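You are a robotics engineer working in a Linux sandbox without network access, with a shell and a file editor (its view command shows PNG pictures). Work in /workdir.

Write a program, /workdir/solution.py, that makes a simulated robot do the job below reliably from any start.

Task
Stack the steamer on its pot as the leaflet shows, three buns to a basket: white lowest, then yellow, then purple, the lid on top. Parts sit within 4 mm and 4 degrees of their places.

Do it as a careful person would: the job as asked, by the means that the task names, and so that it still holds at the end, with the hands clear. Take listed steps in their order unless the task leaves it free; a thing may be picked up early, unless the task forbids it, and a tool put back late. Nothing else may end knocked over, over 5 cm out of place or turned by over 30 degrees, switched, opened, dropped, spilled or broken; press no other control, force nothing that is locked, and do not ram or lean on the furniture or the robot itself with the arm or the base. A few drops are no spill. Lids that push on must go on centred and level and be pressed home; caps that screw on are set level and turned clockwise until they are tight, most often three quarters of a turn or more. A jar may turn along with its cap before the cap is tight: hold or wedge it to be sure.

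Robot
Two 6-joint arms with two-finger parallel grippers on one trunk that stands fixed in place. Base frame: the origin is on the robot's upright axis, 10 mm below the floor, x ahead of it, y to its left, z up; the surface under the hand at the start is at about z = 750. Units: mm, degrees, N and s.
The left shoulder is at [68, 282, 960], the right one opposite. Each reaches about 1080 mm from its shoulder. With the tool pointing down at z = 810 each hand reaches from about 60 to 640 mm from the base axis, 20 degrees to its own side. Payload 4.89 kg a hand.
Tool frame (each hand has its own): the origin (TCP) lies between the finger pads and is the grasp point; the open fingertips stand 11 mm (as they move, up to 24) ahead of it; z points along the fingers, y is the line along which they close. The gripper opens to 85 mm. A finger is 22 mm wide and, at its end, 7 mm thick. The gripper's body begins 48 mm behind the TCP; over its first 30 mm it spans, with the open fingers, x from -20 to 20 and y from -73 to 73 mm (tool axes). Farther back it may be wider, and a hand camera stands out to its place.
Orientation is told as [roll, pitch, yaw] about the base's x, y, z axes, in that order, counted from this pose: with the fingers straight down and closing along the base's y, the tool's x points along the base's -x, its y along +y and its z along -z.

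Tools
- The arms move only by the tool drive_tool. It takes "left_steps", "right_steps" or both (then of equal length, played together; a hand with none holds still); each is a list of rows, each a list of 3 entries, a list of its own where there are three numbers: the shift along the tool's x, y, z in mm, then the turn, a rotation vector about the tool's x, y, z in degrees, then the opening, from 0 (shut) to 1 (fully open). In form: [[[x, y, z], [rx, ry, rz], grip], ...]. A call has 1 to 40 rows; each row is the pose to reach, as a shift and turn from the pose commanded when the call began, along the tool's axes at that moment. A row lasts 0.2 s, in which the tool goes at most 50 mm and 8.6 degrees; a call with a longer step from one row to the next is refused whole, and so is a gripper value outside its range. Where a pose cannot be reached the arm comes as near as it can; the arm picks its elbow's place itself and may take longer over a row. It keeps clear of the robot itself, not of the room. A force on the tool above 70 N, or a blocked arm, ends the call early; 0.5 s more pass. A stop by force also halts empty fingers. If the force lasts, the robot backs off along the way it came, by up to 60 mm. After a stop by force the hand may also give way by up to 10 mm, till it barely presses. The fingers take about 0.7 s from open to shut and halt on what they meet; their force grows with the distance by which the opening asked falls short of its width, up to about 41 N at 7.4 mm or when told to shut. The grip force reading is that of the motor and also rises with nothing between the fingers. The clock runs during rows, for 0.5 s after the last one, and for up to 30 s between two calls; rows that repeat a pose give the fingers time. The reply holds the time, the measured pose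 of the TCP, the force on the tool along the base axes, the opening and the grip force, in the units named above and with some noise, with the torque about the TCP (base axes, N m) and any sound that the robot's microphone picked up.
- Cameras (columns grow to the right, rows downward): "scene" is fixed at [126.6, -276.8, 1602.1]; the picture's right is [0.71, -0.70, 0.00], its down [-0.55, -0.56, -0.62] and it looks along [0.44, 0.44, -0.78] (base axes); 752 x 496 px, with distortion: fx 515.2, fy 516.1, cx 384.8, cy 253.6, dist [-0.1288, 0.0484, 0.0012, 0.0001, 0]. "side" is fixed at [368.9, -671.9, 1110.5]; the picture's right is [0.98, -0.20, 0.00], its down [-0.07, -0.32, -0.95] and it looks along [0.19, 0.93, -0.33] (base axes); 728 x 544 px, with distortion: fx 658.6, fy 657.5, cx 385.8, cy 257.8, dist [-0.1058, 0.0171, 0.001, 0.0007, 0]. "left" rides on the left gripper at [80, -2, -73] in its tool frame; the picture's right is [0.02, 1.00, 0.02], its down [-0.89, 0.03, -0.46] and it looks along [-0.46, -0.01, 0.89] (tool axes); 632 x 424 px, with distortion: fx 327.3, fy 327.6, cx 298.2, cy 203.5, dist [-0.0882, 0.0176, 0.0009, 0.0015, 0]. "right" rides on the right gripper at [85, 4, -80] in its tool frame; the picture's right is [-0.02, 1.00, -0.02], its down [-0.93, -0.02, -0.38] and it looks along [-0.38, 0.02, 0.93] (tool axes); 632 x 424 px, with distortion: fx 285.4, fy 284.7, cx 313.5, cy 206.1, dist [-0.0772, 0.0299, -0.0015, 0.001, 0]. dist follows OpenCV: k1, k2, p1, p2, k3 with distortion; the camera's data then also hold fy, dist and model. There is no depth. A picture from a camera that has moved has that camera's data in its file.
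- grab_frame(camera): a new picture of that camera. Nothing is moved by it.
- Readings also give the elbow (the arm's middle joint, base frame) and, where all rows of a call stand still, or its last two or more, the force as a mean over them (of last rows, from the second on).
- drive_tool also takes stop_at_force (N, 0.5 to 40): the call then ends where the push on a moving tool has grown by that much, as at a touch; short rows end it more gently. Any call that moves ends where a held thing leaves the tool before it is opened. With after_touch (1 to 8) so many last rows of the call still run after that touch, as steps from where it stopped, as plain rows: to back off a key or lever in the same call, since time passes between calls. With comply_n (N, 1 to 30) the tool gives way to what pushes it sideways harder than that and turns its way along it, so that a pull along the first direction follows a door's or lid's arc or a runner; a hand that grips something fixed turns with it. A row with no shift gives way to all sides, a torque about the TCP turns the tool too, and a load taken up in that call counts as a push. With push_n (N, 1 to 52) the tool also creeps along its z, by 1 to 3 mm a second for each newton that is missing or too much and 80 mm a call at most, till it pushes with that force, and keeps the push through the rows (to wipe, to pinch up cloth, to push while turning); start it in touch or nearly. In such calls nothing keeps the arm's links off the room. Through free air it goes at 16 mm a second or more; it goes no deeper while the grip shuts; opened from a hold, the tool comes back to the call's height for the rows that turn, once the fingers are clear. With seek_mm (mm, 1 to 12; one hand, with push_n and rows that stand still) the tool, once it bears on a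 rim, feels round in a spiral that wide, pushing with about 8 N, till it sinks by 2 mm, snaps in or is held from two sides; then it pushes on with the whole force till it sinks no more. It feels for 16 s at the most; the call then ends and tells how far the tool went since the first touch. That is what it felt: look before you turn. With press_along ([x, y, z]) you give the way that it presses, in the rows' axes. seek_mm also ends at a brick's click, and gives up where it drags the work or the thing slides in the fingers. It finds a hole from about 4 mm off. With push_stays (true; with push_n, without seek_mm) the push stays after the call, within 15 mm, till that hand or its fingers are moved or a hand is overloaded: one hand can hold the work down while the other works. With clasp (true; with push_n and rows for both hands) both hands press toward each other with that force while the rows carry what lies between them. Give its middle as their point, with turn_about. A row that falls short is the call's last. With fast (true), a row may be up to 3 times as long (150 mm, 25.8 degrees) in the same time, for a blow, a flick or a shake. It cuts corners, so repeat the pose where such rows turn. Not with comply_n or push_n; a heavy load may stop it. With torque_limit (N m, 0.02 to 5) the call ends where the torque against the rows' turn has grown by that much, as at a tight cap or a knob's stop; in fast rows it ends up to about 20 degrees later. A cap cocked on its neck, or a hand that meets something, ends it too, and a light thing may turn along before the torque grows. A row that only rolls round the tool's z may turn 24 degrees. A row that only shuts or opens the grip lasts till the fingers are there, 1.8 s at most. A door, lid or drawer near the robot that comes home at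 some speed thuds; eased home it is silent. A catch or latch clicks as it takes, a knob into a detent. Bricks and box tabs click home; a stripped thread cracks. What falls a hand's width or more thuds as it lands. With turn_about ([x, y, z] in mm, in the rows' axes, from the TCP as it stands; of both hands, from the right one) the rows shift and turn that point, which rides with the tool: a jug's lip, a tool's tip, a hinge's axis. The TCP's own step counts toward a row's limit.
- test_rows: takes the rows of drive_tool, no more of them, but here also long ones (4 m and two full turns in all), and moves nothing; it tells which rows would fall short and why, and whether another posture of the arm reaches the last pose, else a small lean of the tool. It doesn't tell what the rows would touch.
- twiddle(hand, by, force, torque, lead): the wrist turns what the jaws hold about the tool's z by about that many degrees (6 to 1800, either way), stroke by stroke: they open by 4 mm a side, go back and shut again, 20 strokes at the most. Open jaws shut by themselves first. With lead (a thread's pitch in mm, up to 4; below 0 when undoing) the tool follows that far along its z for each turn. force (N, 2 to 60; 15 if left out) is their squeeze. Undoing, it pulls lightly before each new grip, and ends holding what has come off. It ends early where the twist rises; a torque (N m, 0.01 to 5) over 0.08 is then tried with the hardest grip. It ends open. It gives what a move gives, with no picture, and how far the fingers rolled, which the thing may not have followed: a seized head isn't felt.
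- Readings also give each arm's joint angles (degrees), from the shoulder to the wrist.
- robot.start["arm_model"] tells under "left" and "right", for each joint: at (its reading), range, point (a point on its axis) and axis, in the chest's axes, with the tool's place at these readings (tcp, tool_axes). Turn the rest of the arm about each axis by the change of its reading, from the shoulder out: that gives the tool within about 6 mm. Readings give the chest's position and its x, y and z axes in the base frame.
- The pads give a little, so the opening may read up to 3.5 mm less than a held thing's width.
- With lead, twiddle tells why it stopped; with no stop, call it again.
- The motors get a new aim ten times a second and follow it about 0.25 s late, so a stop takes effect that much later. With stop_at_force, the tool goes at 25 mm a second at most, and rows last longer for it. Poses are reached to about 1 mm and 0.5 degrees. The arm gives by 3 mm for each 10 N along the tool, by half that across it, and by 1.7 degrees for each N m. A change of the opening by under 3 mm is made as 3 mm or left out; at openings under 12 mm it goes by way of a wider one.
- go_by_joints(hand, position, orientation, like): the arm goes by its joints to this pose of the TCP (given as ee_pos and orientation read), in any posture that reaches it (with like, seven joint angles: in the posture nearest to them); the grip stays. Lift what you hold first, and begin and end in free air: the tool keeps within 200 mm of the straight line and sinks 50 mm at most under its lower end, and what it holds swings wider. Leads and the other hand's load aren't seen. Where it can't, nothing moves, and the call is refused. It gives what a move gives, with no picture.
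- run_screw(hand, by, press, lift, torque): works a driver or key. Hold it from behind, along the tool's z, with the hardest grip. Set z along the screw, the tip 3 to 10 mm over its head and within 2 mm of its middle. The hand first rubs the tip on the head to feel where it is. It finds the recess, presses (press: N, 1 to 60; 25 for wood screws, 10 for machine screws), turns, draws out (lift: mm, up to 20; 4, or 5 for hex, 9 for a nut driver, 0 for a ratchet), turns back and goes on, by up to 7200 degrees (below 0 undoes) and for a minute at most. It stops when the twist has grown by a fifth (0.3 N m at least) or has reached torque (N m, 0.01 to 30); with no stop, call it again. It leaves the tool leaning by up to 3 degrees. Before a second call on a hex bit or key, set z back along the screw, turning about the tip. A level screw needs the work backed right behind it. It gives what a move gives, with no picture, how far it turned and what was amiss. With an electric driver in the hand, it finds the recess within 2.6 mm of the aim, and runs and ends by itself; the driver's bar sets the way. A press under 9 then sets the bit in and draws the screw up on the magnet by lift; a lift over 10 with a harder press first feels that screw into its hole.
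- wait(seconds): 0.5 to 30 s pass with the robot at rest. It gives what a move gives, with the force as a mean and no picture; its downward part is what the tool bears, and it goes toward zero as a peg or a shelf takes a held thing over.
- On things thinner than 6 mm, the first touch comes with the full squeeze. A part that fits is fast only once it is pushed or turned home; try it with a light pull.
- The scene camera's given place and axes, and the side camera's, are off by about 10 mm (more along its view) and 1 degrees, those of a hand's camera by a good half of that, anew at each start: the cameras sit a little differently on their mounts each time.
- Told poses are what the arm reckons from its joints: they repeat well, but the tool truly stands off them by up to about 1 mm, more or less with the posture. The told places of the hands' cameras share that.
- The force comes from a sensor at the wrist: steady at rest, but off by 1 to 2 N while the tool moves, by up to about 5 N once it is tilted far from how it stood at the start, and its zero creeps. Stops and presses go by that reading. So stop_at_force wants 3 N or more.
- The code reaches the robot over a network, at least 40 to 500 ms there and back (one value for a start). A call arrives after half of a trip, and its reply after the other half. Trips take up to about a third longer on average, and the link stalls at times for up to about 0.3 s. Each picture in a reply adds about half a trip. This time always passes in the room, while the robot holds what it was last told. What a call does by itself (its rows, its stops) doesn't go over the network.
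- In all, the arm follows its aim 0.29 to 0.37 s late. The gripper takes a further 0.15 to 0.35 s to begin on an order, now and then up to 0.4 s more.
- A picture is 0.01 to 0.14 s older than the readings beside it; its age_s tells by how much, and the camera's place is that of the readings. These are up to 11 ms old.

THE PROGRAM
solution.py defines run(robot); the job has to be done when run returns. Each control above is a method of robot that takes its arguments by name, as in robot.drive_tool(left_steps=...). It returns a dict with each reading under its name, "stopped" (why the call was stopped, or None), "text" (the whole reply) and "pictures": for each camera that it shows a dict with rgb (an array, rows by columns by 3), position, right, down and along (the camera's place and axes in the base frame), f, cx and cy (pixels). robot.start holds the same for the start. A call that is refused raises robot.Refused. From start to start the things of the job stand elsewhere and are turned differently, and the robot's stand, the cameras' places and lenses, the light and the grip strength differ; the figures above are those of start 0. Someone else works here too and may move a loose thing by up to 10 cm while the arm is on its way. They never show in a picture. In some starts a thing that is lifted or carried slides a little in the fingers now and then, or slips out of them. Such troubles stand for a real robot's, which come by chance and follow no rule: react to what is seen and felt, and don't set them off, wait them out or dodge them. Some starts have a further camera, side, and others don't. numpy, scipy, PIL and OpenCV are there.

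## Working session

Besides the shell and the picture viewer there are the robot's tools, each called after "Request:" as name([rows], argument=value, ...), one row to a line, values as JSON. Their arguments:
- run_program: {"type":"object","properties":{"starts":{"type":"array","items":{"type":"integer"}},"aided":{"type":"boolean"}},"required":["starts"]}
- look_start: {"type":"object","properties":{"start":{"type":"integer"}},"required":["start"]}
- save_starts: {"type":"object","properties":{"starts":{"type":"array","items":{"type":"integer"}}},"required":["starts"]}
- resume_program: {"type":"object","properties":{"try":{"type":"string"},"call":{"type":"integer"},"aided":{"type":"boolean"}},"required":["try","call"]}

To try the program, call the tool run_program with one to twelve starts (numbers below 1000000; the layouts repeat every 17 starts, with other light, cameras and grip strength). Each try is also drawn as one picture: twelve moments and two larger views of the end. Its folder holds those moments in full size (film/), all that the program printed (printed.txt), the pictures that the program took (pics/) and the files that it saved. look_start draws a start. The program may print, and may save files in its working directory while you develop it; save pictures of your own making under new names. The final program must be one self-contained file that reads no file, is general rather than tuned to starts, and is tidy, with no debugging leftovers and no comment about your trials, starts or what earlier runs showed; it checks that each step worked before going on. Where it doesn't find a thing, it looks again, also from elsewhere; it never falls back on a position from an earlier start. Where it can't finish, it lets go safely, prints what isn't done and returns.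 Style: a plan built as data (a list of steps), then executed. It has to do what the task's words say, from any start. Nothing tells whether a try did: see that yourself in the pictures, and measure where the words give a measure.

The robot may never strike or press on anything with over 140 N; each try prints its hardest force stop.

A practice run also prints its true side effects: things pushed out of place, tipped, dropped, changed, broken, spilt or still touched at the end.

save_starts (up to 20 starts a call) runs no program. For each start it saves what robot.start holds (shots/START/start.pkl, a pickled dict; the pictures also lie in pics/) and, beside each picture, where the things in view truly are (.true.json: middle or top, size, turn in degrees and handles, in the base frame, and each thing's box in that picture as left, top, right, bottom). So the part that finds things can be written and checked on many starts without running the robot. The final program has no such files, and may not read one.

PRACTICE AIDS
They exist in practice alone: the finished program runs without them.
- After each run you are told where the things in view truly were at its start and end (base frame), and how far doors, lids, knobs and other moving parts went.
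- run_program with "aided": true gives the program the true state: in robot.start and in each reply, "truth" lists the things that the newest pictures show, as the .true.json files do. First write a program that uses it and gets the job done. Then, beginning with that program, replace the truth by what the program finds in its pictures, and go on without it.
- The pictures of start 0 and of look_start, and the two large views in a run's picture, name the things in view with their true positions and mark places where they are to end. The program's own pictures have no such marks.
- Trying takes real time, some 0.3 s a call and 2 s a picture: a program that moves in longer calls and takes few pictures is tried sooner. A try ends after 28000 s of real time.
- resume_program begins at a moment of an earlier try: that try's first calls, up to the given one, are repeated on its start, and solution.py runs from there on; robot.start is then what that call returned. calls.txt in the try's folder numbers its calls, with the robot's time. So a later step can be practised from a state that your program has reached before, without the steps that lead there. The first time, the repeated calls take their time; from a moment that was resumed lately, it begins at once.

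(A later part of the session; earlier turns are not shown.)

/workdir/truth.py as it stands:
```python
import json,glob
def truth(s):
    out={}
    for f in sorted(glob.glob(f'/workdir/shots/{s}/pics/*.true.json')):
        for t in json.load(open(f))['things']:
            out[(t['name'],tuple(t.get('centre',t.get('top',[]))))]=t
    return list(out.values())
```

```bash
cd /workdir && cat src/g_arm.py src/h_space.py
```

```text
# ---------------------------------------------------------------- arms

class Setback(Exception):
    """An attempt at a step has gone wrong; the step may be tried afresh."""


@dataclass
class Posture:
    slack: float        # reach to spare, mm
    twist: float        # last joint
    bearing: float      # direction of the arm's plane
    joints: np.ndarray  # elbow and the three wrist joints
    exposure: float     # how far the arm stands out beside or behind the shoulder, where no camera looks
    possible: bool


class Arm:
    """One arm with its gripper and hand camera."""

    def __init__(self, robot, side):
        self.robot, self.side, self.reply = robot, side, robot.start
        model = robot.start['arm_model'][side]
        point, axis = np.array(model['point']), np.array(model['axis'])
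        self.base = point[0] + robot.start['chest position']
        self.upper = norm(np.cross(point[3] - point[1], axis[1]))
        self.fore = norm(np.cross(point[4] - point[3], axis[1]))
        self.sidestep = (point[5] - point[0]) @ axis[1]
        self.wrist = abs((point[6] - point[5]) @ axis[5])
        self.tool = abs((model['tcp'] - point[5]) @ axis[6])
        self.outward = np.sign(self.base[1])
        self.asked_opening = min(self.opening, FULL_OPENING)
        self.camera_error = None
        self.held = None  # the thing in the fingers, posed in the tool's frame
        self.failures = []  # poses at which a grasp went wrong
        view = View(robot.start['pictures'].get(side) or self.picture())
        self.mount = self.pose.inverse() @ Pose(view.pos, view.axes)

    @property
    def pose(self):
        return Pose(np.array(self.reply[self.side + '_ee_pos'], float),
                    tool_axes(*self.reply[self.side + '_orientation']))

    @property
    def opening(self):
        return self.reply[self.side + '_opening']

    def load(self, pose=None):
        """The held thing in the base frame, now or with the tool at this pose."""
        return self.held.at((pose or self.pose) @ self.held.pose)

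    def hold(self, thing):
        self.held = thing.at(self.pose.inverse() @ thing.pose)

    def picture(self):
        return self.robot.grab_frame(camera=self.side)['pictures'][self.side]

    def look(self, other=None):
        """A new view of the hand camera, with the fingers, and the other arm if given, masked."""
        view = View(self.picture())
        if self.camera_error is not None:
            view = view.corrected(self.camera_error)
        for box in finger_boxes(self.opening):
            view.hide(self.pose.place(box_corners(box)), 20 if self.camera_error is None else 5)
        if other:
            for middle, radius in zip(*other.spheres(other.pose, other.opening)):
                view.hide_ball(middle, max(radius, 6.0))
            if other.held:
                view.hide(other.load().shell())
        return view

    def aiming(self, target, distance, axes):
        """The tool pose with these axes whose camera looks straight at the target."""
        return Pose(target - axes @ (self.mount.pos + distance * self.mount.axis), axes)

    def posture(self, pose):
        """Inverse kinematics, elbow up."""
        third = pose.pos - self.tool * pose.axis
        span = max(apart(third, self.base), abs(self.sidestep) + 1)
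        bearing = heading(third - self.base) - math.degrees(math.asin(self.sidestep / span))
        ahead, across = toward(bearing), toward(bearing + 90)
        link = unit(ahead * -pose.axis[2] + UP * (pose.axis @ ahead))
        second = third - self.wrist * link
        first = second - self.sidestep * across
        out, up = (first - self.base) @ ahead, first[2] - self.base[2]
        reach = math.hypot(out, up)
        bend = (reach ** 2 + self.upper ** 2 - self.fore ** 2) / (2 * reach * self.upper)
        rise = math.atan2(up, out) + math.acos(min(1.0, bend))
        elbow = self.base + self.upper * (math.cos(rise) * ahead + math.sin(rise) * UP)
        twist = math.degrees(math.atan2(-link @ pose.axes[:, 1], -link @ pose.axes[:, 0]))
        slack = self.upper + self.fore - reach
        outside = [self.outward * (elbow - self.base)[1], self.outward * (first - self.base)[1],
                   (self.base - elbow)[0]]
        return Posture(slack, twist, bearing, np.array([elbow, first, second, third]),
                       exposure=np.maximum(outside, 0) @ [1.0, 0.3, 0.2],
                       possible=slack > 3 and out > 150 and abs(twist) < 168)

    def within_reach(self, pose):
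        """The pose, drawn in towards the shoulder if the arm is too short for it."""
        for _ in range(8):
            posture = self.posture(pose)
            if posture.slack > 3:
                break
            pose = pose.shifted(toward(posture.bearing) * (posture.slack - 4))
        return pose

    def spheres(self, pose, opening=FULL_OPENING, held=None):
        """Middles and radii of spheres that stand for the hand, the arm and a held thing."""
        hand, load = hand_spheres(opening), held.shell() if held else np.zeros((0, 3))
        elbow, first, second, third = self.posture(pose).joints
        inward = second - first
        parts = [(pose.place(hand[:, :3]), hand[:, 3]), (pose.place(load), 0.0),
                 ([pose.place(self.mount.pos - 12 * self.mount.axis)], 30.0),
                 (np.linspace(self.base, elbow, 6) + inward, 60.0), ([elbow + inward], 88.0),
                 (np.linspace(elbow, first, 6), 55.0), ([first, second, third], 70.0)]
        return np.vstack([m for m, _ in parts]), np.concatenate([np.broadcast_to(r, len(m)) for m, r in parts])

    def line(self, start, end, pace=1.0):
        """One pose per row from start to end, eased, turning the way the last joint allows."""
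        first, last = (Rotation.from_matrix(p.axes @ FINGERS_DOWN).as_euler('xyz', degrees=True)
                       for p in (start, end))
        before, after = self.posture(start), self.posture(end)
        unwound = after.twist + after.bearing - before.twist - before.bearing
        turn, shift = last - first, end.pos - start.pos
        turn[2] = unwound + wrap(turn[2] - unwound)
        degrees = math.sqrt(turn @ turn + abs(turn[0] * turn[2]))
        for count in itertools.count(int(max(norm(shift) / ROW_SHIFT, degrees / ROW_TURN) / pace)):
            steps = np.r_[0.0, 0.5, np.ones(count), 0.5]
            poses = [self.within_reach(Pose(start.pos + share * shift, tool_axes(*(first + share * turn))))
                     for share in np.cumsum(steps) / steps.sum()]
            if norm(np.diff([pose.pos for pose in poses], axis=0)).max() <= ROW_SHIFT:
                return poses[1:]

    def drive(self, rows, **options):
        self.reply = self.robot.drive_tool(**{self.side + '_steps': rows}, **options)
        return self.reply['stopped']

    def follow(self, poses, opening=None, **options):
        """Pass through the poses, one per row. Returns why it stopped early, if it did."""
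        if opening is not None:
            self.asked_opening = opening
        while poses:
            back, rows = self.pose.inverse(), []
            for pose in poses[:40]:
                step = back @ pose
                turn = spin_vector(step.axes)
                if rows and norm(turn) > 160:
                    break
                rows.append([step.pos.tolist(), turn.tolist(), self.asked_opening / FULL_OPENING])
            poses = poses[len(rows):]
            stopped = self.drive(rows, **options)
            if stopped:
                return stopped
        return None

    def move(self, *waypoints, opening=None, pace=1.0):
        """Move through free air."""
        legs = zip((self.pose,) + waypoints, waypoints)
        stopped = self.follow([pose for leg in legs for pose in self.line(*leg, pace)], opening)
        if stopped:
            raise Setback(f'the {self.side} hand was stopped: {stopped}')
        if norm(self.pose.pos - self.within_reach(waypoints[-1]).pos) > 12:
            raise Setback(f'the {self.side} hand fell short')

    def feel(self, pose, force, pace=0.11):
        """Creep to the pose; tells whether a touch ended the move."""
        return bool(self.follow(self.line(self.pose, pose, pace), stop_at_force=force))

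    def grip(self, opening):
        self.asked_opening = opening
        self.drive([[[0, 0, 0], [0, 0, 0], opening / FULL_OPENING]] * 3)


# ---------------------------------------------------------------- room to move

def crowding(gaps, wanted):
    """A cost that grows as gaps fall short of what is wanted, and steeply once they close."""
    return float(np.sum(np.maximum(wanted - gaps, 0) ** 2 + 60 * np.maximum(1.5 - gaps, 0)))


def sphere_gap(a, b):
    return (cdist(a[0], b[0]) - a[1][:, None] - b[1]).min()


class Obstacles:
    """What a hand has to keep clear of: parts, points of clutter, and the table."""

    def __init__(self, things, clutter, table):
        self.things, self.clutter, self.table = things, cKDTree(clutter), table

    def gaps(self, middles, radii):
        """The least gap between the spheres and each obstacle."""
        gaps = [(thing.distances(middles) - radii).min() for thing in self.things]
        gaps.append((self.clutter.query(middles, distance_upper_bound=120)[0] - radii - 10).min())
        gaps.append((middles[:, 2] - radii)[radii > 0].min() - self.table - 8)
        return np.array(gaps)

    def route(self, arm, goal, opening):
        """Waypoints up, across and down to the goal, at the lowest height that is clear."""
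        start, options = arm.pose, []
        lowest = max(start.pos[2], goal.pos[2])
        for z in np.arange(lowest, max(lowest + 1, self.table + HEADROOM), 25.0):
            corners = [arm.within_reach(pose.at_height(z)) for pose in (start, goal)]
            gap = min(self.gaps(*arm.spheres(pose, opening, arm.held)).min() for pose in arm.line(*corners))
            options.append((gap - 0.01 * z, corners))
            if gap > 25:
                break
        corners = max(options, key=lambda option: option[0])[1]
        return [c for c, end in zip(corners, (start, goal)) if norm(c.pos - end.pos) > 2] + [goal]


# ---------------------------------------------------------------- grasps

@dataclass(frozen=True)
class Handling:
    """How a kind of part is taken: where it is pinched, and how the hand may lean."""
    radius: float
    height: float
    width: float
    depth: float   # how far the fingertips pass the pinched place
    play: float    # extra opening on the way in
    hover: float   # height from which it is approached
    leans: tuple


HANDLING = {'basket': Handling(WALL_RADIUS, 52.0, 11.5, 17.0, 24.0, 70.0, (0, 12, 24, 33, 42, 50)),
            'lid': Handling(0.0, KNOB_HEIGHT, 2 * KNOB_RADIUS, 10.0, 26.0, 55.0, (0, 15, 30, 40, 48, 55)),
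            **dict.fromkeys(BUNS, Handling(0.0, BUN_WAIST, 2 * BUN_RADIUS, 7.0, 14.0, 75.0, (0, 10, 20, 30, 42)))}
RELEASE_PLAY = 7.0


@dataclass
class Grasp:
    arm: Arm
    pick: Pose
    place: Pose
    cost: float


def holds(thing):
    """Yields the leans and tool poses, in the thing's frame, that pinch it across its y axis."""
    handling = HANDLING[thing.kind]
    for lean in sorted({side * lean for lean in handling.leans for side in (1, -1)}, key=abs):
        axes = tool_axes(0, lean, 0)
        back = tip_length(handling.width * thing.scale) - handling.depth * (1 - abs(lean) / 200)
        for y in {handling.radius, -handling.radius}:
            yield lean, Pose(np.array([0, y, handling.height]) * thing.scale - back * axes[:, 2], axes)


def pose_cost(arm, pose, height, opening, obstacles):
    """How awkward it is to come down to a pose from that height."""
    posture = arm.posture(pose)
    if not posture.possible:
        return math.inf
    above = arm.posture(pose.at_height(height))
    failures = sum(norm(pose.pos - bad.pos) < 40 and norm(spin_vector(pose.axes.T @ bad.axes)) < 25
                   for bad in arm.failures)
    return (crowding(obstacles.gaps(*arm.spheres(pose, opening)), 9.0) + 60 * failures
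            + 2 * max(25 - posture.slack, 0) + max(15 - above.slack, 0)
            + 0.4 * above.exposure + 12 * (posture.twist / 170) ** 2)


def best_grasp(arm, thing, goal, obstacles):
    """The arm's least awkward way to take the thing and set it on the goal."""
    handling, best = HANDLING[thing.kind], Grasp(arm, None, None, math.inf)
    width, height = handling.width * thing.scale, goal.pos[2] + handling.height + handling.hover
    rest = Obstacles([t for t in obstacles.things if norm(t.middle - thing.middle) > 1], obstacles.clutter.data,
                     obstacles.table)
    angles = np.arange(0, 360, 15)
    turns = [Pose(np.zeros(3), spin(UP * angle)) for angle in angles]
    crossed = (angles[:, None] - angles) % 180 != 0
    for lean, hold in holds(thing):
        if 0.7 * abs(lean) > best.cost:
            break
        picks, places = ([frame @ turn @ hold for turn in turns] for frame in (thing.pose, goal))
        costs = np.add.outer([pose_cost(arm, pose, height, width + handling.play, obstacles) for pose in picks],
                             [pose_cost(arm, pose, height, width + RELEASE_PLAY, rest)
                              if arm.posture(pose.at_height(height)).slack > 12 else math.inf for pose in places])
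        costs += 0.7 * abs(lean)
        if thing.kind == 'basket':
            costs[crossed] = math.inf
        i, j = np.unravel_index(costs.argmin(), costs.shape)
        if costs[i, j] < best.cost:
            best = Grasp(arm, picks[i], places[j], costs[i, j])
    return best
```

```bash
cd /workdir && cat src/k_job.py; cat dev_trace.py lib.py
```

```text
# ---------------------------------------------------------------- the job

class Job:
    """What is known about the table, and the actions that change it."""

    def __init__(self, robot):
        self.arms = {side: Arm(robot, side) for side in ('right', 'left')}
        self.table = ROUGH_TABLE
        self.pot = None
        self.tiers = 0     # how many baskets, and the lid, lie on the pot
        self.done = set()  # the steps that pictures have confirmed
        self.loose = []    # the parts that are not in their places yet
        self.clutter = np.zeros((0, 3))
        self.surveys = 0
        self.unsure = True
        self.inspector = None  # the arm whose camera last measured the stack
        self.origin = None     # where the held part was picked up

    # ------------------------------------------------------------ knowledge

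    def target(self, step):
        """The step's part as it is to sit in the stack."""
        place = UP * (SEAT['pot'] + SEAT['basket'] * (step.tier - 1))
        if step.kind in BUNS:
            place = place + UP * BASKET_FLOOR + toward(step.slot) * SLOT_RADIUS
        return Thing(step.kind, self.pot.pose @ Pose(place * self.pot.scale, spin(UP * step.slot)), self.pot.scale)

    @property
    def stack(self):
        return [self.pot] + [self.target(step) for step in self.done] if self.pot else []

    @property
    def summit(self):
        return self.target(COVERS[self.tiers - 1]) if self.tiers else self.pot

    @property
    def todo(self):
        return [step for step in PLAN if step not in self.done]

    def on_stack(self, thing):
        return apart(thing.middle, self.pot.middle) < self.pot.radius

    @property
    def obstacles(self):
        return Obstacles(self.stack + self.loose, self.clutter, self.table)

    def other(self, arm):
        return next(other for other in self.arms.values() if other is not arm)

    # ------------------------------------------------------------ getting about

    def travel(self, arm, goal, opening=None, watched=False):
        """Take a hand to the goal; the other one makes way, or turns to watch the stack."""
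        waypoints = self.obstacles.route(arm, goal, FULL_OPENING)
        path = [pose for leg in zip([arm.pose] + waypoints, waypoints) for pose in arm.line(*leg)]
        swept = [np.concatenate(part) for part in zip(*(
            arm.spheres(pose, held=arm.held) for pose in path + [goal.raised(-80)]))]
        other = self.other(arm)
        if watched or sphere_gap(other.spheres(other.pose), swept) < 40:
            self.stand_aside(other, swept, watched)
        arm.move(*waypoints, opening=opening, pace=0.7 if arm.held else 1.0)

    def stand_aside(self, arm, swept, watching):
        options, obstacles = [], self.obstacles
        for x, y in itertools.product(range(380, 741, 60), range(70, 561, 70)):
            place = np.array([x, y * arm.outward, self.table + 320])
            pose, cost = Pose(place, FINGERS_DOWN), 0.0
            if watching:
                pose = Pose(place, tool_axes(0, -33, heading(self.pot.middle - place)))
                cost = 0.3 * abs(apart(self.pot.middle, place) - 220)
            posture, spheres = arm.posture(pose), arm.spheres(pose)
            if posture.possible:
                gap = sphere_gap(spheres, swept)
                cost += crowding(np.r_[gap - 30, obstacles.gaps(*spheres)], 30) - 0.25 * min(gap, 160)
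                options.append((cost + posture.exposure, pose))
        goal = min(options, key=lambda option: option[0])[1]
        arm.move(*obstacles.route(arm, goal, FULL_OPENING), opening=FULL_OPENING)

    # ------------------------------------------------------------ looking

    def calibrate(self, arm):
        centre, views = np.array([520.0, arm.outward * 80, self.table]), []
        for angles, distance, offset in CALIBRATION_VIEWS:
            self.travel(arm, arm.aiming(centre + [*offset, 0], distance, tool_axes(*angles)), FULL_OPENING)
            views.append(arm.look())
        error, table, agreeing = calibrate(views, centre)
        if agreeing < 150:
            raise Setback(f'the {arm.side} camera saw too little of the table')
        arm.camera_error = error
        self.table = table if self.other(arm).camera_error is None else (table + self.table) / 2

    def survey(self):
        """Look over the whole table, each time from slightly other places, and find every part anew."""
        offset = toward(137.5 * self.surveys) * [70, 30, 0] * min(self.surveys, 1)
        self.surveys += 1
        views, clouds = [], []
        for side, arm in self.arms.items():
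            if arm.camera_error is None:
                self.calibrate(arm)
            for row in SURVEY_VIEWS[side]:
                for x, y, roll, pitch in row:
                    self.travel(arm, Pose(offset + [x, y, self.table + 345], tool_axes(roll, pitch, 0)), FULL_OPENING)
                    views.append(arm.look(self.other(arm)))
                clouds += [stereo_points(*pair) for pair in zip(views[-len(row):], views[1 - len(row):])]
        self.take_stock(views)
        cells = solid_cells(clouds)
        self.clutter = cells[(cells[:, 2] > self.table + 25) & (cells[:, 2] < self.table + 300)]
        for thing in self.stack + self.loose:
            near = apart(self.clutter, thing.middle) < thing.radius
            self.clutter = self.clutter[~near & (thing.distances(self.clutter) > 30)]
        self.unsure, self.inspector = False, None

    def take_stock(self, views):
        centre, half = np.array([750.0, 150.0, self.table]), 700
        if self.pot is None:
            pots = recognise('pot', views, centre, half, 1.0, growth=5)
            if not pots:
                raise Setback('the pot was not seen')
            parts = pots[:1] + recognise('basket', views, centre + 6 * UP, half, pots[0].scale, growth=3)
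            turn = spin(UP * 180 * (pots[0].pose.axes[0, 1] < 0))
            self.pot = replace(pots[0].turned(turn), scale=np.mean([part.scale for part in parts]))
        else:
            self.count_tiers(views)
        found = []
        for kind in dict.fromkeys(step.kind for step in self.todo):
            found += recognise(kind, views, centre + 6 * UP, half, self.pot.scale)
        self.loose = distinct(thing for thing in found if not self.on_stack(thing))

    def count_tiers(self, views):
        """Find the stack again; a part may have fallen onto it or off it."""
        before = self.tiers
        for self.tiers in range(min(before + 1, len(COVERS)), max(before - 2, -1), -1):
            seen = self.find_again(self.summit, views, 250)
            if seen is not None:
                self.done = {step for step in self.done if step.tier <= self.tiers}
                if lies_level(seen, self.summit):
                    self.follow_stack(seen)
                return
        self.tiers = before
        raise Setback('the stack was not seen')

    def find_again(self, thing, views, half=130):
        """The thing as the views show it, where it was or nearby; None if they do not."""
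        again = fit(thing, views, shift=4, rise=3, tip=0 if thing.kind == 'pot' else 2.5)
        found = [confirmed(again, views, expected=True)]
        if found[0] is None:
            others = [t for t in self.stack + self.loose if t.kind == thing.kind and apart(t.middle, thing.middle) > 5]
            found = [new for new in recognise(thing.kind, views, thing.pose.pos, half, thing.scale)
                     if all(norm(new.middle - t.middle) > 15 for t in others)]
        return min((new for new in found if abs(new.middle[2] - thing.middle[2]) < 22),
                   key=lambda new: apart(new.middle, thing.middle), default=None)

    def see_summit(self, views):
        seen = self.find_again(self.summit, views)
        if seen is None:
            raise Setback('the top of the stack was not seen')
        return seen

    def follow_stack(self, seen):
        """Bring the stack's pose up to date from its topmost part."""
        shift = seen.middle - self.summit.middle
        turn = misturn(seen, self.summit) if seen.kind == 'pot' or norm(shift) > 6 else 0.0
        self.pot = self.pot.at(self.pot.pose.shifted(shift)).turned(spin(UP * turn))

    def overview(self, arm, thing):
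        """Two views down onto a thing."""
        views, obstacles = [], self.obstacles
        bearing = arm.posture(Pose(thing.top, FINGERS_DOWN)).bearing
        for roll in (-12, 12):
            poses = [arm.within_reach(arm.aiming(thing.top, 200, tool_axes(roll, pitch, bearing)))
                     for pitch in (12, 2, -8, -18)]
            goal = next((pose for pose in poses if arm.posture(pose).slack > 12), poses[-1])
            self.travel(arm, goal, FULL_OPENING)
            views.append(arm.look())
        return views

    def inspect(self, arm):
        """Look at the top tier, and count as done only what sits in its place."""
        views = self.overview(arm, self.summit)
        seen, self.inspector = self.see_summit(views), arm
        steps = [step for step in PLAN if step.tier == self.tiers]
        self.done -= set(steps)
        self.loose = [thing for thing in self.loose if not self.on_stack(thing)]
        if self.tiers and not is_seated(seen, self.summit):
            self.loose.append(seen)
            return
        self.follow_stack(seen)
        self.done.update(steps[:1])
        if len(steps) > 1:
            floor = self.summit.place(UP * BASKET_FLOOR)
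            for bun in filter(self.on_stack, recognise(steps[1].kind, views, floor, 90, self.pot.scale)):
                step = next((step for step in steps[1:] if fills_slot(bun, self.target(step))), None)
                if step:
                    self.done.add(step)
                else:
                    self.loose.append(bun)

    # ------------------------------------------------------------ handling

    def choose(self, step):
        """The part to use for a step, and the grasp for it.

        A bun that is already in the basket is passed on to a slot that is hard to reach otherwise.
        """
        things = sorted((thing for thing in self.loose if thing.kind == step.kind),
                        key=lambda thing: apart(thing.middle, self.pot.middle))
        if not things:
            raise Setback('the part was not seen')
        sources = [(thing, None) for thing in things[:1 if self.on_stack(things[0]) else None]]
        if step.kind in BUNS:
            sources += [(self.target(s), s) for s in PLAN[:PLAN.index(step)] if s.kind == step.kind]
        options, goal, obstacles = [], self.target(step).pose, self.obstacles
        sides = ('right', 'left') if step.kind in BUNS else ('left', 'right')
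        for side, (thing, vacated) in itertools.product(sides, sources):
            grasp = best_grasp(self.arms[side], thing, goal, obstacles)
            options.append((grasp.cost + 15 * sides.index(side) + 40 * bool(vacated), thing, vacated, grasp))
            if options[-1][0] < 40:
                break
        cost, thing, vacated, grasp = min(options, key=lambda option: option[0])
        if cost > 600:
            raise Setback('no hand can get at the part')
        if vacated:
            self.done.remove(vacated)
            self.loose.append(thing)
        return thing, grasp

    def approach(self, step):
        """Hover over a part for the step until a fresh picture agrees with the plan."""
        for _ in range(4):
            thing, grasp = self.choose(step)
            arm, handling = grasp.arm, HANDLING[step.kind]
            self.travel(arm, grasp.pick.raised(handling.hover), handling.width * thing.scale + handling.play)
            views, largest = [arm.look()], 0.0
            hold = thing.pose.inverse() @ grasp.pick
            for near in self.loose:
                if near is thing or near.distances(grasp.pick.pos[None])[0] < 60:
                    again = self.find_again(near, views)
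                    if again is None and near is thing:
                        raise Setback('the part is no longer where it was')
                    if again is not None:
                        largest = max(largest, norm(again.middle - near.middle))
                        near.pose = again.pose
            if largest < 6:
                return thing, replace(grasp, pick=thing.pose @ hold)
        raise Setback('the part does not stay in one place')

    def pick_up(self, thing, grasp):
        arm, handling = grasp.arm, HANDLING[thing.kind]
        arm.move(grasp.pick.raised(40), pace=0.5)
        if arm.feel(grasp.pick, 6.0):
            if arm.pose.pos[2] - grasp.pick.pos[2] > 4:
                arm.failures.append(grasp.pick)
                raise Setback('the fingers met something on the way down')
            arm.move(arm.pose.raised(3))
        arm.grip(0.0)
        if not -4.5 < arm.opening - handling.width * thing.scale < 4.5:
            raise Setback(f'the fingers closed to {arm.opening:.0f} mm')
        arm.hold(thing)
        self.loose.remove(thing)
        self.origin = thing.pose
        if self.on_stack(thing) and not thing.is_bun:
            self.tiers -= 1
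        arm.move(arm.pose.raised(handling.hover), pace=0.4)

    def check_hold(self, arm):
        """Measure how the part sits in the fingers. Returns the view, with the part masked."""
        view = arm.look()
        fits = (fit(arm.load(), [view], shift, shift, tip) for shift, tip in ((2.5, 2.5), (6, 9)))
        load = max(fits, key=lambda thing: thing.support)
        if load.support < 0.5:
            raise Setback('the part was not seen in the fingers')
        arm.hold(load)
        view.hide(load.shell())
        return view

    def set_down(self, step, grasp):
        arm, handling = grasp.arm, HANDLING[step.kind]
        covers = not arm.held.is_bun
        self.travel(arm, grasp.place.raised(handling.hover), watched=covers)
        view = self.check_hold(arm)
        seen = self.see_summit([self.other(arm).look(arm) if covers else view])
        if not covers or apart(seen.middle, self.summit.middle) > 5:
            self.follow_stack(seen)
        above = seating(arm, self.target(step).pose)
        if apart(above.pos, arm.pose.pos) > 15:
            self.travel(arm, above.raised(handling.hover))
        arm.move(above.raised(handling.hover - 20), pace=0.5)
        if arm.feel(above.raised(14), 6.0):
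            raise Setback('the part met something on the way down')
        self.check_hold(arm)
        seat = seating(arm, self.target(step).pose)
        arm.move(seat.raised(12), pace=0.3)
        arm.feel(seat.raised(-3), 4.0, pace=0.035)
        self.tiers += covers
        self.release(arm)

    def release(self, arm):
        handling = HANDLING[arm.held.kind]
        arm.grip(arm.opening + (RELEASE_PLAY + 1 if arm.held.is_bun else handling.play))
        arm.held = None
        arm.move(arm.pose.raised(handling.hover), pace=0.4)

    def attempt(self, step):
        thing, grasp = self.approach(step)
        self.pick_up(thing, grasp)
        self.set_down(step, grasp)
        self.inspect(grasp.arm)

    def advance(self):
        """Make sure of how things stand, then try the first step that is not done."""
        if self.unsure:
            self.free_hands()
            self.survey()
        if self.inspector is None or (self.todo[0] in COVERS and self.inspector.side != 'left'):
            self.inspect(self.arms['left'])
        if self.todo:
            self.attempt(self.todo[0])

    def free_hands(self):
        """Put back what is held, and lift the hands clear."""
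        for arm in self.arms.values():
            if arm.held and arm.opening > 0.5 * HANDLING[arm.held.kind].width:
                self.travel(arm, (self.origin @ arm.held.pose.inverse()).raised(60))
                arm.feel((self.origin @ arm.held.pose.inverse()).raised(-5), 4.0)
                self.release(arm)
            arm.held = None
            arm.grip(min(arm.opening + 8, FULL_OPENING))
            arm.move(arm.pose.at_height(max(arm.pose.pos[2], self.table + 330)), pace=0.5)


def misturn(thing, target):
    """How far a thing is turned from a target that looks the same after half a turn."""
    return wrap(heading(thing.pose.axes[:, 0]) - heading(target.pose.axes[:, 0]), 180)


def lies_level(thing, target):
    return thing.tilt < 1.8 and abs(thing.middle[2] - target.middle[2]) < 4.0


def is_seated(thing, target):
    """Whether a basket or lid has gone home. If it is level but far off, the whole stack was moved."""
    square = abs(misturn(thing, target)) < 2.5 or apart(thing.middle, target.middle) > 6
    return lies_level(thing, target) and square


def fills_slot(bun, target):
    return apart(bun.middle, target.middle) < 2.6 and abs(bun.middle[2] - target.middle[2]) < 5.0


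def seating(arm, goal):
    """The tool pose that sets the held thing level on the goal."""
    level = arm.load().turned(swing(arm.load().pose.axis, UP) if not arm.held.is_bun else np.eye(3))
    if level.kind == 'basket':
        level = level.turned(spin(-UP * misturn(level, level.at(goal))))
    return Pose(goal.pos, level.pose.axes) @ arm.held.pose.inverse()


def run(robot):
    job, tries = Job(robot), Counter()
    while job.todo and tries[job.todo[0]] < ATTEMPTS:
        step = job.todo[0]
        tries[step] += 1
        try:
            job.advance()
        except (Setback, robot.Refused) as trouble:
            print(f'{step}: {trouble}')
            job.unsure = True
    try:
        job.free_hands()
    except (Setback, robot.Refused) as trouble:
        print(f'clearing the hands: {trouble}')
    print('Not done: ' + ', '.join(map(str, job.todo)) if job.todo else 'The steamer is stacked.')

import pickle, traceback, time as _time
np.set_printoptions(suppress=True,precision=1,linewidth=200)
class Recorder:
    def __init__(s, robot):
        s.r=robot; s.start=robot.start; s.Refused=robot.Refused; s.log=[]; s.truth=[]; s.t=0; s.lines=[]
    def say(s,*a): s.lines.append(f'{len(s.log)} {s.t:.0f}s '+' '.join(f'{x:.2f}' if isinstance(x,float) else str(x) for x in a))
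    def __getattr__(s, name):
        def call(**kw):
            r=getattr(s.r,name)(**kw); s.t=r.get('time_s',s.t)
            q=dict(r); q['pictures']={c:{**p,'rgb':cv2.imencode('.png',p['rgb'])[1]} for c,p in r.get('pictures',{}).items()}
            s.log.append((name,kw,q))
            if name=='grab_frame': s.truth=r.get('truth',[])
            if r.get('stopped') and 'as much as' not in r['stopped']: s.say('STOP',r['stopped'])
            for l in r.get('text','').split('\n'):
                if l and name!='grab_frame' and not l.startswith(('left_','right_','time_s','chest','stop')) and 'joints allow' not in l: s.say('TEXT',l[:200])
            return r
        return call
    def err(s,th):
        T=[t for t in s.truth if 'centre' in t and 'board' not in t['name'] and th.kind in t['name']]
        if not T: return ''
        c=th.place(UP*HEIGHT[th.kind]/2); t=min(T,key=lambda t:norm(c-t['centre']))
        return f"| err {c-t['centre']} tilt {th.tilt:.1f}/{t['tilt']}"+(f" yaw {wrap(heading(th.pose.axes[:,0])-t['yaw'],180):.1f}" if th.kind in('pot','basket') else '')
_run=run
def _rpy(p): return Rotation.from_matrix(p.axes@FINGERS_DOWN).as_euler('xyz',degrees=True).round()
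def run(robot):
    rec=Recorder(robot); G=globals(); states={}
    def hook(owner,name,after=None,before=None):
        f=owner[name] if owner is G else getattr(owner,name,None)
        if f is None: return
        def g(*a,**k):
            b=before(*a,**k) if before else None
            r=f(*a,**k)
            if after: after(r,b,*a,**k)
            return r
        if owner is G: G[name]=g
        else: setattr(owner,name,g)
    def snap(j): states[len(rec.log)]=dict(table=j.table,clutter=j.clutter,cal={h:a.camera_error for h,a in j.arms.items()},things=[(t.kind,t.pose.pos,t.pose.axes,t.scale) for t in j.stack+j.loose+[a.load() for a in j.arms.values() if a.held]])
    G['print']=lambda *a:rec.say('PRINT',*a)
    hook(Job,'attempt',before=lambda j,s:(rec.say('== ',s,s.slot),snap(j)))
    hook(Job,'survey',lambda r,b,j:(snap(j),rec.say('survey',j.table,round(j.pot.scale*1000),j.pot.pose.pos,''.join(sorted(t.kind[0] for t in j.loose)),len(j.clutter))))
    hook(Job,'choose',lambda r,b,*a:rec.say('choose',r[0].middle.round(),r[1].arm.side,round(r[1].cost),_rpy(r[1].pick),_rpy(r[1].place)))
    hook(Job,'approach',lambda r,b,*a:rec.say('approach',r[0].middle,rec.err(r[0])))
    hook(Job,'check_hold',lambda r,b,j,a:(snap(j),rec.say('hold',a.held.middle-b.middle,spin_vector(a.held.pose.axes@b.pose.axes.T),a.held.support,rec.err(a.load()))),lambda j,a:(snap(j),a.held)[1])
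    hook(Job,'stand_aside',lambda r,b,j,a,sw,w:rec.say('aside',a.side,a.pose.pos.round(),round(sphere_gap(a.spheres(a.pose),sw)),round(a.posture(a.pose).exposure)))
    hook(Job,'find_again',lambda r,b,j,t,*a,**k:rec.say(' again',t.kind,*((r.middle-t.middle,r.support,rec.err(r)) if r else ['NONE'])))
    for nm in('is_seated','fills_slot'): hook(G,nm,lambda r,b,t,g,*a:(norm(t.middle-g.middle)<20 or not t.is_bun) and rec.say('sits' if r else 'MISSED',t.kind,t.middle-g.middle,t.support,misturn(t,g) if t.kind=='basket' else '',rec.err(t)))
    hook(Arm,'feel',lambda r,b,a,p,*x,**k:rec.say('feel',r,a.pose.pos-p.pos,np.array(a.reply[a.side+'_force'])-b),lambda a,*x,**k:a.reply[a.side+'_force'])
    hook(Arm,'grip',lambda r,b,a,o:rec.say('grip',float(o),a.opening,a.reply[a.side+'_finger_force'],np.array(a.reply[a.side+'_force'])-b),lambda a,*x,**k:a.reply[a.side+'_force'])
    try:
        if 'dev_before' in G: dev_before(rec)
        _run(rec)
    except Exception: rec.say('CRASH',traceback.format_exc())
    finally:
        pickle.dump((rec.start,rec.log),open('log.pkl','wb')); pickle.dump(states,open('states.pkl','wb'))
        open('trace.txt','w').write('\n'.join(rec.lines)+'\n')
import glob,pickle,time,sys
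exec(compile(''.join(open(f).read() for f in sorted(glob.glob('/workdir/src/*.py'))),'/workdir/all.py','exec'))
open('/workdir/all.py','w').write(''.join(open(f).read() for f in sorted(glob.glob('/workdir/src/*.py'))))
np.set_printoptions(suppress=True,precision=2,linewidth=170)
def mkview(s,err=None):
    v=View(s['pic'])
    if err is not None: v=v.corrected(err)
    for h in ('left','right'):
        r=s['read']; p=np.array(r[h+'_ee_pos']); R=tool_axes(*r[h+'_orientation'])
        if h==s['cam']:
          for b in finger_boxes(r[h+'_opening']):
            v.hide(p+np.array(list(itertools.product(*b)))@R.T, 4 if err is not None else 18)
    return v
def grid_img(ims,nc,name='v/m.png'):
    ims=list(ims)
    while len(ims)%nc: ims.append(ims[0]*0)
    cv2.imwrite(name,np.clip(np.vstack([np.hstack(ims[i:i+nc]) for i in range(0,len(ims),nc)]),0,255).astype(np.uint8)[...,::-1])
def crop(v,P,half,size=400,gain=1.3,draw=None):
    """virtual camera looking at P, upright, half-width in mm"""
    a=unit(P-v.pos); r=unit(np.cross(a,UP)) if abs(a[2])<.97 else unit(np.cross(a,[1,0,0.])); d=np.cross(a,r)
    g=(np.arange(size)-size/2)*2*half/size
    uv=v.project(P+g[None,:,None]*r+g[:,None,None]*d).astype(np.float32)
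    im=np.clip(cv2.remap(v.rgb,uv,None,cv2.INTER_CUBIC)*gain,0,255).astype(np.uint8)
    for Q,col in (draw or []):
        Q=np.reshape(Q,(-1,3))-v.pos; Q=Q*(norm(P-v.pos)/(Q@a))[:,None]
        for q in Q: cv2.circle(im,(int(round(q@r*size/2/half+size/2)),int(round(q@d*size/2/half+size/2))),1,col,-1)
    return im
def ring(r,z,n=36): 
    a=np.arange(n)*2*np.pi/n; return np.c_[r*np.cos(a),r*np.sin(a),np.full(n,z)]
import os
from truth import truth
class Replay:
    """feeds a logged run's pictures to Arm.look()"""
    def __init__(s,d):
        s.dir=sorted(glob.glob('/workdir/runs/'+d))[-1]; s.start,s.log=pickle.load(open(s.dir+'/log.pkl','rb')); s.n=int(s.dir.split('start')[-1])
        s.arms={h:Arm(s,h) for h in('left','right')}
        s.calls=[i+1 for i,(n,kw,r) in enumerate(s.log) if n=='grab_frame' and kw['camera'] in s.arms]
        f=s.dir+'/cal.pkl'
        if os.path.exists(f):
            s.cal=pickle.load(open(f,'rb'))
            for h in s.arms: s.arms[h].camera_error=s.cal[h][0]
        f=s.dir+'/states.pkl'
        if os.path.exists(f):
            s.states=pickle.load(open(f,'rb'))
            for h in s.arms: s.arms[h].camera_error=s.states[max(s.states)]['cal'][h]
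    def state(s,call): return s.states[max(k for k in s.states if k<=call)]
    def things(s,call): return [Thing(k,Pose(p,a),sc) for k,p,a,sc in s.state(call)['things']]
    def side(s,call): return s.log[call-1][1]['camera']
    def grab_frame(s,camera):
        p=s.log[s.i][2]['pictures'][camera]
        return {'pictures':{camera:p if p['rgb'].ndim==3 else {**p,'rgb':cv2.imdecode(p['rgb'],1)}}}
    def view(s,call,other=False):
        s.i=call-1; a=s.arms[s.side(call)]
        for b in s.arms.values(): b.reply=next((r for n,kw,r in s.log[:call][::-1] if 'left_ee_pos' in r),s.start)
        return a.look([b for b in s.arms.values() if b is not a][0] if other else None)
    def truth(s,call): return s.log[call-1][2].get('truth',[])
def kind_of(t):
    n=t['name']
    return n.split()[1] if 'frozen' in n else n.split()[-1] if n.split()[-1] in('pot','basket','lid') else None
def true_thing(t):
    k=kind_of(t); s=t['size'][1]/223 if k=='pot' else t['size'][0]/(42.4 if k in BUNS else 160)
    return Thing(k,Pose(np.array(t['centre'])-UP*HEIGHT[k]*s/2,spin([0,0,t['yaw']])),s)
```

```bash
cd /workdir && ls runs && cat dev_exp.py dev_exp2.py dev_two.py ed.py lm.py lc.py t13.py | head -220; python3 - <<'E'
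import json,glob
print(open(sorted(glob.glob('shots/0/pics/*scene*true.json'))[0]).read()[:1500])
E
```

```text
002_start0
004_start0
005_start0
006_start10
006_start11
006_start12
006_start14
006_start15
006_start16
006_start19
006_start21
007_start16
008_start0
008_start7
009_start0
009_start14
009_start4
010_start0
010_start17
011_start0
012_start4
013_start11
013_start14

def _run(rec):
    j=Job(rec); L,R=j.arms['left'],j.arms['right']; say=rec.say
    P=lambda x,y,z,p=0,yaw=0:Pose(np.array([x,y,z],float),tool_axes(0,p,yaw))
    j.survey(); j.travel(L,P(600,450,1060))
    low=j.pot.scale<.97
    tilts=(55,62,69,76,83,90,97) if low else (66,73,80,87,94,100,100)
    x0,y0=(480,190) if low else (500,160)
    for k,tilt in enumerate(tilts):
        ob=j.obstacles; opts=[]
        for b in j.loose:
            if b.is_bun:
                for yaw in range(-90,91,15):
                    ax=tool_axes(0,-32,yaw); p=Pose(b.middle+2*UP-15*ax[:,2],ax); opts.append((pose_cost(R,p,900,54.,ob)+b.middle[0]*.3,b,p))
        c,b,p=min(opts,key=lambda o:o[0]); j.travel(R,p.raised(75),54); R.feel(p,6); R.grip(0); R.hold(b); j.loose.remove(b); R.move(p.raised(90),pace=.5)
        ax=tool_axes(0,tilt-32,-60); q=Pose(np.array([x0,y0-62*k,j.table+21])-15*ax[:,2],ax)
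        j.travel(R,q.raised(70)); R.move(q.raised(12),pace=.4); R.feel(q.raised(-5),4,.04); R.grip(R.opening+8); R.held=None; R.grip(R.opening+4); R.move(R.pose.raised(100),pace=.4); R.look()
        say('tilt',tilt,[(t['centre'],t['tilt']) for t in rec.truth if 'frozen' in t['name'] and apart(np.array(t['centre']),q.pos)<55])
    j.travel(R,P(560,-20,1050,20),85); R.look()
    B=[t for t in rec.truth if 'frozen' in t['name']]; say([(t['name'][7:10],t['centre'],t['tilt']) for t in B])
    for t in sorted(B,key=lambda t:-t['tilt'])[:6]:
        for rpy in ((0,25,0),(0,-20,-80),(0,-20,0),(0,-20,80),(0,60,0)):
            p=R.aiming(np.array(t['centre'],float),200,tool_axes(*rpy))
            if rpy[1]==60: p=R.aiming(np.array(t['centre'],float),230,tool_axes(0,55,0))
            j.travel(R,p,85); R.look()

def _run(rec):
    rec.start=dict(rec.start); rec.start.setdefault('arm_model',ARM_MODEL); rec.start.setdefault('pictures',{})
    j=Job(rec); a=min(j.arms.values(),key=lambda a:a.pose.pos[2])
    def tr():
        a.look(); rec.say(a.pose.pos,a.opening,[(t['name'][7:10],t['centre'],t['tilt']) for t in rec.truth if 'frozen' in t['name'] and apart(np.array(t['centre']),a.pose.pos)<90])
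    tr(); a.grip(0); tr()
    if a.opening>20:
        a.move(a.pose.raised(75),pace=.4); tr()
        for k in range(4): a.move(a.pose.raised(40),pace=.7); tr()
ARM_MODEL= {'left': {'at': [-3.45, 5.43, 0.0, 89.4, 94.79, 90.11, -3.5], 'range': [[-170.0, 170.0], [-95.0, 112.0], [0.0, 0.0], [2.0, 164.0], [-66.0, 273.0], [-170.0, 170.0], [-175.0, 175.0]], 'point': [[60.0, 420.0, 0.0], [68.3, 282.2, 0.0], [68.3, 282.2, 0.0], [100.5, 415.4, 423.1], [490.5, 438.9, 390.1], [498.1, 312.1, 390.1], [597.8, 318.3, 290.1]], 'axis': [[0.0, 0.0, -1.0], [-0.0601, 0.9982, 0.0], [0.0, 0.0, 0.0], [-0.0601, 0.9982, 0.0], [0.0601, -0.9982, 0.0], [0.9982, 0.0601, -0.0007], [0.0008, -0.0019, 1.0]], 'slides': [False, False, False, False, False, False, False], 'tcp': [597.7, 318.6, 148.0], 'tool_axes': [[-1.0, 0.0009, 0.0008], [0.0009, 1.0, 0.0019], [-0.0008, 0.0019, -1.0]]}, 'right': {'at': [15.2, 12.84, 0.0, 92.06, 104.9, 89.97, 15.17], 'range': [[-170.0, 170.0], [-95.0, 112.0], [0.0, 0.0], [2.0, 164.0], [-66.0, 273.0], [-170.0, 170.0], [-175.0, 175.0]], 'point': [[60.0, -420.0, 0.0], [23.8, -286.8, 0.0], [23.8, -286.8, 0.0], [149.3, -388.5, 414.4], [514.9, -289.2, 313.6], [481.6, -166.6, 313.6], [578.0, -140.3, 213.6]], 'axis': [[0.0, 0.0, 1.0], [-0.2622, 0.965, 0.0], [0.0, 0.0, 0.0], [-0.2622, 0.965, 0.0], [0.2622, -0.965, 0.0], [-0.965, -0.2622, 0.0], [-0.0002, 0.0005, -1.0]], 'slides': [False, False, False, False, False, False, False], 'tcp': [578.0, -140.3, 71.6], 'tool_axes': [[-1.0, -0.0005, 0.0002], [-0.0005, 1.0, 0.0005], [-0.0002, 0.0005, -1.0]]}}
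ATTEMPTS=3
def sub(f,a,b,n=1):
    f='/workdir/src/'+f; s=open(f).read()
    assert s.count(a)>=1,(f,a); assert n!=1 or s.count(a)==1,('many',f,a)
    open(f,'w').write(s.replace(a,b))

def block(f,a,b,new):
    f='/workdir/src/'+f; s=open(f).read(); i=s.index(a); j=s.index(b,i) if b else len(s); open(f,'w').write(s[:i]+new+s[j:])
from lib import *
R=Replay(sys.argv[1]); K=R.calls; sc=float(sys.argv[3]); ims=[]
for i in eval(sys.argv[2]):
    if i not in K: continue
    v=R.view(i,True); im=(v.rgb-12)*1.2
    edge=cv2.morphologyEx(v.free,cv2.MORPH_GRADIENT,np.ones((2,2)))>0; im[edge]=(0,255,255)
    im=cv2.resize(np.clip(im,0,255).astype(np.uint8),(int(632*sc),int(424*sc)),interpolation=cv2.INTER_CUBIC if sc>1 else cv2.INTER_AREA)
    cv2.putText(im,f"{i} {R.side(i)}",(5,15),0,.5,(255,255,0),1); ims.append(im)
grid_img(ims,int(sys.argv[4]))
import sys,pickle,glob
st,L=pickle.load(open(sorted(glob.glob('/workdir/runs/'+sys.argv[1]))[-1]+'/log.pkl','rb'))
for i in range(int(sys.argv[2]),int(sys.argv[3])+1):
    n,kw,r=L[i-1]
    if n=='grab_frame': print(i,'look',kw['camera']); continue
    h='left' if 'left_steps' in kw else 'right'
    print(i,h,len(kw.get(h+'_steps',[])),r['time_s'],r[h+'_ee_pos'],r[h+'_orientation'],r[h+'_force'],r[h+'_opening'],[round(x) for x in r[h+'_joint angles']],r['text'].split('time_s')[0][:230].replace('\n',' '))
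from lib import *
R=Replay('006_start19')
def rp(p): return Rotation.from_matrix(p.axes@FINGERS_DOWN).as_euler('xyz',degrees=True)[1:].round()
for n in eval(sys.argv[1]):
    T=[true_thing(t) for t in truth(n) if kind_of(t)]; pot=[t for t in T if t.kind=='pot'][0]; s=pot.scale
    loose=[t for t in T if t is not pot]; stack=[pot]; out=[]; t0=time.time()
    for st in PLAN:
        p=UP*(70+52*(st.tier-1))+(toward(st.slot)*36+13*UP)*(st.kind in BUNS)
        goal=Pose(pot.place(p),pot.pose.axes@spin(UP*st.slot))
        th=min([t for t in loose if t.kind==st.kind],key=lambda t:apart(t.middle,pot.middle))
        ob=Obstacles(loose+stack,np.zeros((0,3)),pot.pose.pos[2])
        G=[best_grasp(a,th,goal,ob) for a in R.arms.values()]; g=min(G,key=lambda g:g.cost+30*((g.arm.side=='left')==th.is_bun))
        if g.pick is None: out.append('NONE'); continue
        w=HANDLING[th.kind].width*s
        out.append(f"{st.kind[0]}{g.arm.side[0].upper()} c{g.cost:.0f} l{rp(g.pick)[0]:.0f} "+(f"g{ob.gaps(*g.arm.spheres(g.place,w+7)).min():.0f}" if th.is_bun else f"s{g.arm.posture(g.pick).slack:.0f} e{g.arm.posture(g.pick).exposure:.0f} g{ob.gaps(*g.arm.spheres(g.pick,w+24)).min():.0f}"))
        loose.remove(th); stack.append(th.at(goal))
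    print(n,round(time.time()-t0),'|'.join(out))
{"time_s": 0.0, "things": [{"name": "steamer pot", "centre": [571.0, 146.0, 787.0], "size": [155.0, 211.0, 74.0], "yaw": -108.0, "tilt": 0, "foot_top_z": [750.0, 824.0], "box": [329, 230, 430, 309]}, {"name": "bamboo steamer basket", "centre": [743.0, 553.0, 787.0], "size": [151.0, 151.0, 57.0], "yaw": 101.0, "tilt": 0, "foot_top_z": [758.0, 815.0], "box": [283, 110, 345, 164]}, {"name": "frozen white bun", "centre": [602.0, -69.0, 772.0], "size": [40.0, 40.0, 30.0], "yaw": -79.0, "tilt": 0, "foot_top_z": [757.0, 788.0], "box": [463, 321, 485, 343]}, {"name": "frozen white bun", "centre": [609.0, -171.0, 772.0], "size": [40.0, 40.0, 30.0], "yaw": -3.0, "tilt": 0, "foot_top_z": [757.0, 788.0], "box": [508, 353, 530, 377]}, {"name": "frozen white bun", "centre": [582.0, 22.0, 772.0], "size": [40.0, 40.0, 30.0], "yaw": 179.0, "tilt": 0, "foot_top_z": [757.0, 788.0], "box": [419, 298, 441, 319]}, {"name": "bamboo steamer basket", "centre": [485.0, 524.0, 786.0], "size": [151.0, 151.0, 57.0], "yaw": -159.0, "tilt": 6, "foot_top_z": [748.0, 824.0], "box": [198, 161, 271, 227]}, {"name": "frozen yellow bun", "centre": [485.0, -64.0, 768.0], "size": [40.0, 40.0, 30.0], "yaw": -52.0, "tilt": 14, "foot_top_z": [747.0, 790.0], "box": [417, 360, 441, 383]}, {"name": "frozen yellow bun", "centre": [701.0, -79.0, 772.0], "size": [40.0, 40.0, 30.0], "yaw": 97.0, "tilt": 0, "foot_top_z": [757.0, 788.0], "box": [499, 293, 520, 315]}, {"name": "frozen yellow bun", "centre": [695.0, -176.0, 772
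```

```bash
cd /workdir && sed -n 1,400p runs/009_start14/trace.txt | grep -v -E 'aside|again (white|yellow|purple)' | grep -E -A14 '==  (basket|lid)' | cut -c1-170
```

```text
57 106s ==  basket on tier 1 0.00
57 106s choose [887. 355. 787.] left 0 [-0. -0. 20.] [  0.   0. -38.]
59 109s  again basket [ 0.8 -0.5  0.8] 0.91 | err [-0.1 -1.3  0.5] tilt 0.1/0 yaw 0.4
59 109s approach [887.9 354.7 787.9] | err [-0.1 -1.3  0.5] tilt 0.1/0 yaw 0.4
61 114s feel False [ 0.2  0.7 -0.1] [-0.1 -0.2  0.2]
62 116s grip 0.00 9.90 24.50 [-0.6 -0.5  0.1]
66 126s hold [-0.7  1.5 -0.1] [-1.4  0.  -0. ] 0.95 | err [ 0.5 -0.2 -0.3] tilt 1.6/1 yaw -0.3
67 126s  again pot [-0.7  1.9 -1.6] 0.90 | err [-0.9  1.1 -1.1] tilt 0.0/0 yaw 0.2
69 131s feel False [-0.4 -0.2 -0. ] [ 1.  -0.3 -0.5]
70 131s hold [ 0.3  0.2 -0.1] [-0.3  0.2 -0. ] 0.97 | err [ 0.2  0.5 -0.6] tilt 0.4/1 yaw -0.3
72 136s feel True [-0.4 -0.1  1.4] [-0.3  0.2  1.9]
73 138s grip 33.90 34.40 0.10 [-0.1  0.3 -0.4]
78 145s  again basket [-1.3 -1.4  0.4] 0.79 | err [-0.5 -1.   0.7] tilt 0.7/0 yaw -0.3
78 145s sits basket [-1.3 -1.4  0.4] 0.79 0.10 | err [-0.5 -1.   0.7] tilt 0.7/0 yaw -0.3
78 145s ==  white bun in basket 1 150
--
143 283s ==  basket on tier 2 0.00
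143 283s choose [634. 561. 787.] left 28 [  4.  -4. -50.] [ 0. -0. 22.]
145 288s  again basket [0.4 0.3 0.5] 0.95 | err [-0.  -1.  -0.1] tilt 5.5/5 yaw -0.0
145 288s approach [634.8 561.1 787.2] | err [-0.  -1.  -0.1] tilt 5.5/5 yaw -0.0
147 293s feel False [-0.3 -0.  -0.6] [-0.2  0.   0. ]
148 295s grip 0.00 11.50 25.50 [-0.3  0.1 -0.1]
152 305s hold [0.8 1.4 0.3] [-1.9  0.9  0. ] 0.97 | err [-0.8  0.6 -0.5] tilt 2.2/1 yaw -0.4
153 305s  again basket [-0.1  1.  -0.7] 0.83 | err [-0.7  0.  -0.2] tilt 0.1/0 yaw -5.1
155 310s feel False [ 1.1  0.1 -0. ] [ 0.1 -0.2 -0.1]
156 310s hold [-0.3 -0.6  0.7] [ 0.6 -1.1  0. ] 0.97 | err [ 0.2  0.6 -1.4] tilt 1.0/1 yaw -0.4
158 316s feel True [-0.3  0.2  0.8] [ 0.1 -0.2  2.2]
159 318s grip 36.00 36.00 0.00 [ 0.   0.2 -0.5]
164 325s  again basket [-0.1 -1.5 -0.3] 0.84 | err [ 0.3 -1.5 -0.3] tilt 0.1/0 yaw -0.4
164 325s sits basket [-0.1 -1.5 -0.3] 0.84 0.97 | err [ 0.3 -1.5 -0.3] tilt 0.1/0 yaw -0.4
164 325s ==  yellow bun in basket 2 150
--
232 474s ==  basket on tier 3 0.00
232 474s choose [893. 626. 788.] left 71 [  0.   0. -22.] [ 0. -0. 52.]
234 480s  again basket [1.  0.1 0.5] 0.87 | err [ 0.3 -1.1  0.9] tilt 0.1/0 yaw -0.2
234 480s approach [894.3 626.  788.2] | err [ 0.3 -1.1  0.9] tilt 0.1/0 yaw -0.2
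236 484s feel False [0.1 0.1 0.6] [ 0.1 -0.5  0.2]
237 486s grip 0.00 9.90 24.60 [-0.2 -0.3 -0.2]
241 497s hold [-0.8 -0.2 -0.5] [-0.4 -0.2 -0. ] 0.97 | err [0.7 0.1 0.2] tilt 0.5/1 yaw 0.1
242 497s  again basket [-0.6  0.3 -0.4] 0.74 | err [-0.6 -1.1 -0.5] tilt 0.1/0 yaw -65.3
244 502s feel False [ 0.3 -0.1  0. ] [-0.3  0.1 -0.4]
245 502s hold [0.4 0.1 0.1] [-0.   0.1 -0. ] 0.96 | err [-0.  -0.7  0.5] tilt 0.1/0 yaw 0.7
247 507s feel True [-0.4  0.1  3.6] [-1.1  0.1  1.5]
248 509s grip 33.90 34.40 0.00 [ 0.2 -0.1 -0.6]
253 517s  again basket [-1.2 -1.   0.3] 0.79 | err [-0.1 -1.3  0.8] tilt 0.5/0 yaw 0.5
253 517s sits basket [-1.2 -1.   0.3] 0.79 -0.11 | err [-0.1 -1.3  0.8] tilt 0.5/0 yaw 0.5
253 517s ==  purple bun in basket 3 150
--
359 738s ==  lid on tier 4 0.00
359 738s choose [694. 379. 785.] left 17 [ 0. -0. 15.] [ 0.  0. -8.]
361 743s  again lid [ 0.8  0.6 -0.1] 0.93 | err [ 0.4 -0.5  0.3] tilt 0.3/0
361 743s approach [694.4 379.5 784.8] | err [ 0.4 -0.5  0.3] tilt 0.3/0
363 747s feel False [ 0.6  0.1 -0.3] [-0.4  0.4 -0.3]
364 749s grip 0.00 28.50 25.00 [-0.2 -0.1 -0.2]
368 760s hold [-1.1 -0.2 -0.5] [-0.3  0.5  0. ] 0.95 | err [ 0.2 -1.2  0.8] tilt 0.8/1
369 760s  again basket [ 0.1  0.9 -0.5] 0.79 | err [-0.2 -0.5  0.2] tilt 0.0/0 yaw 88.8
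371 764s feel False [0.4 0.2 0.3] [-0.1 -0.1  0.1]
372 764s hold [-0.  -0.6 -0.1] [-0.2  0.3 -0. ] 0.97 | err [ 0.1 -0.8  0.7] tilt 0.1/0
374 769s feel True [-0.5  0.1  3.3] [ 0.3 -0.4  1. ]
375 771s grip 54.50 54.40 0.10 [ 0.2  0.1 -0.3]
380 778s  again lid [-1.   0.7  0.3] 0.93 | err [-0.3 -0.7  0.6] tilt 0.4/0
380 778s sits lid [-1.   0.7  0.3] 0.93  | err [-0.3 -0.7  0.6] tilt 0.4/0
381 780s grip 85.00 84.80 0.00 [ 0.  -0.3  0.1]
```

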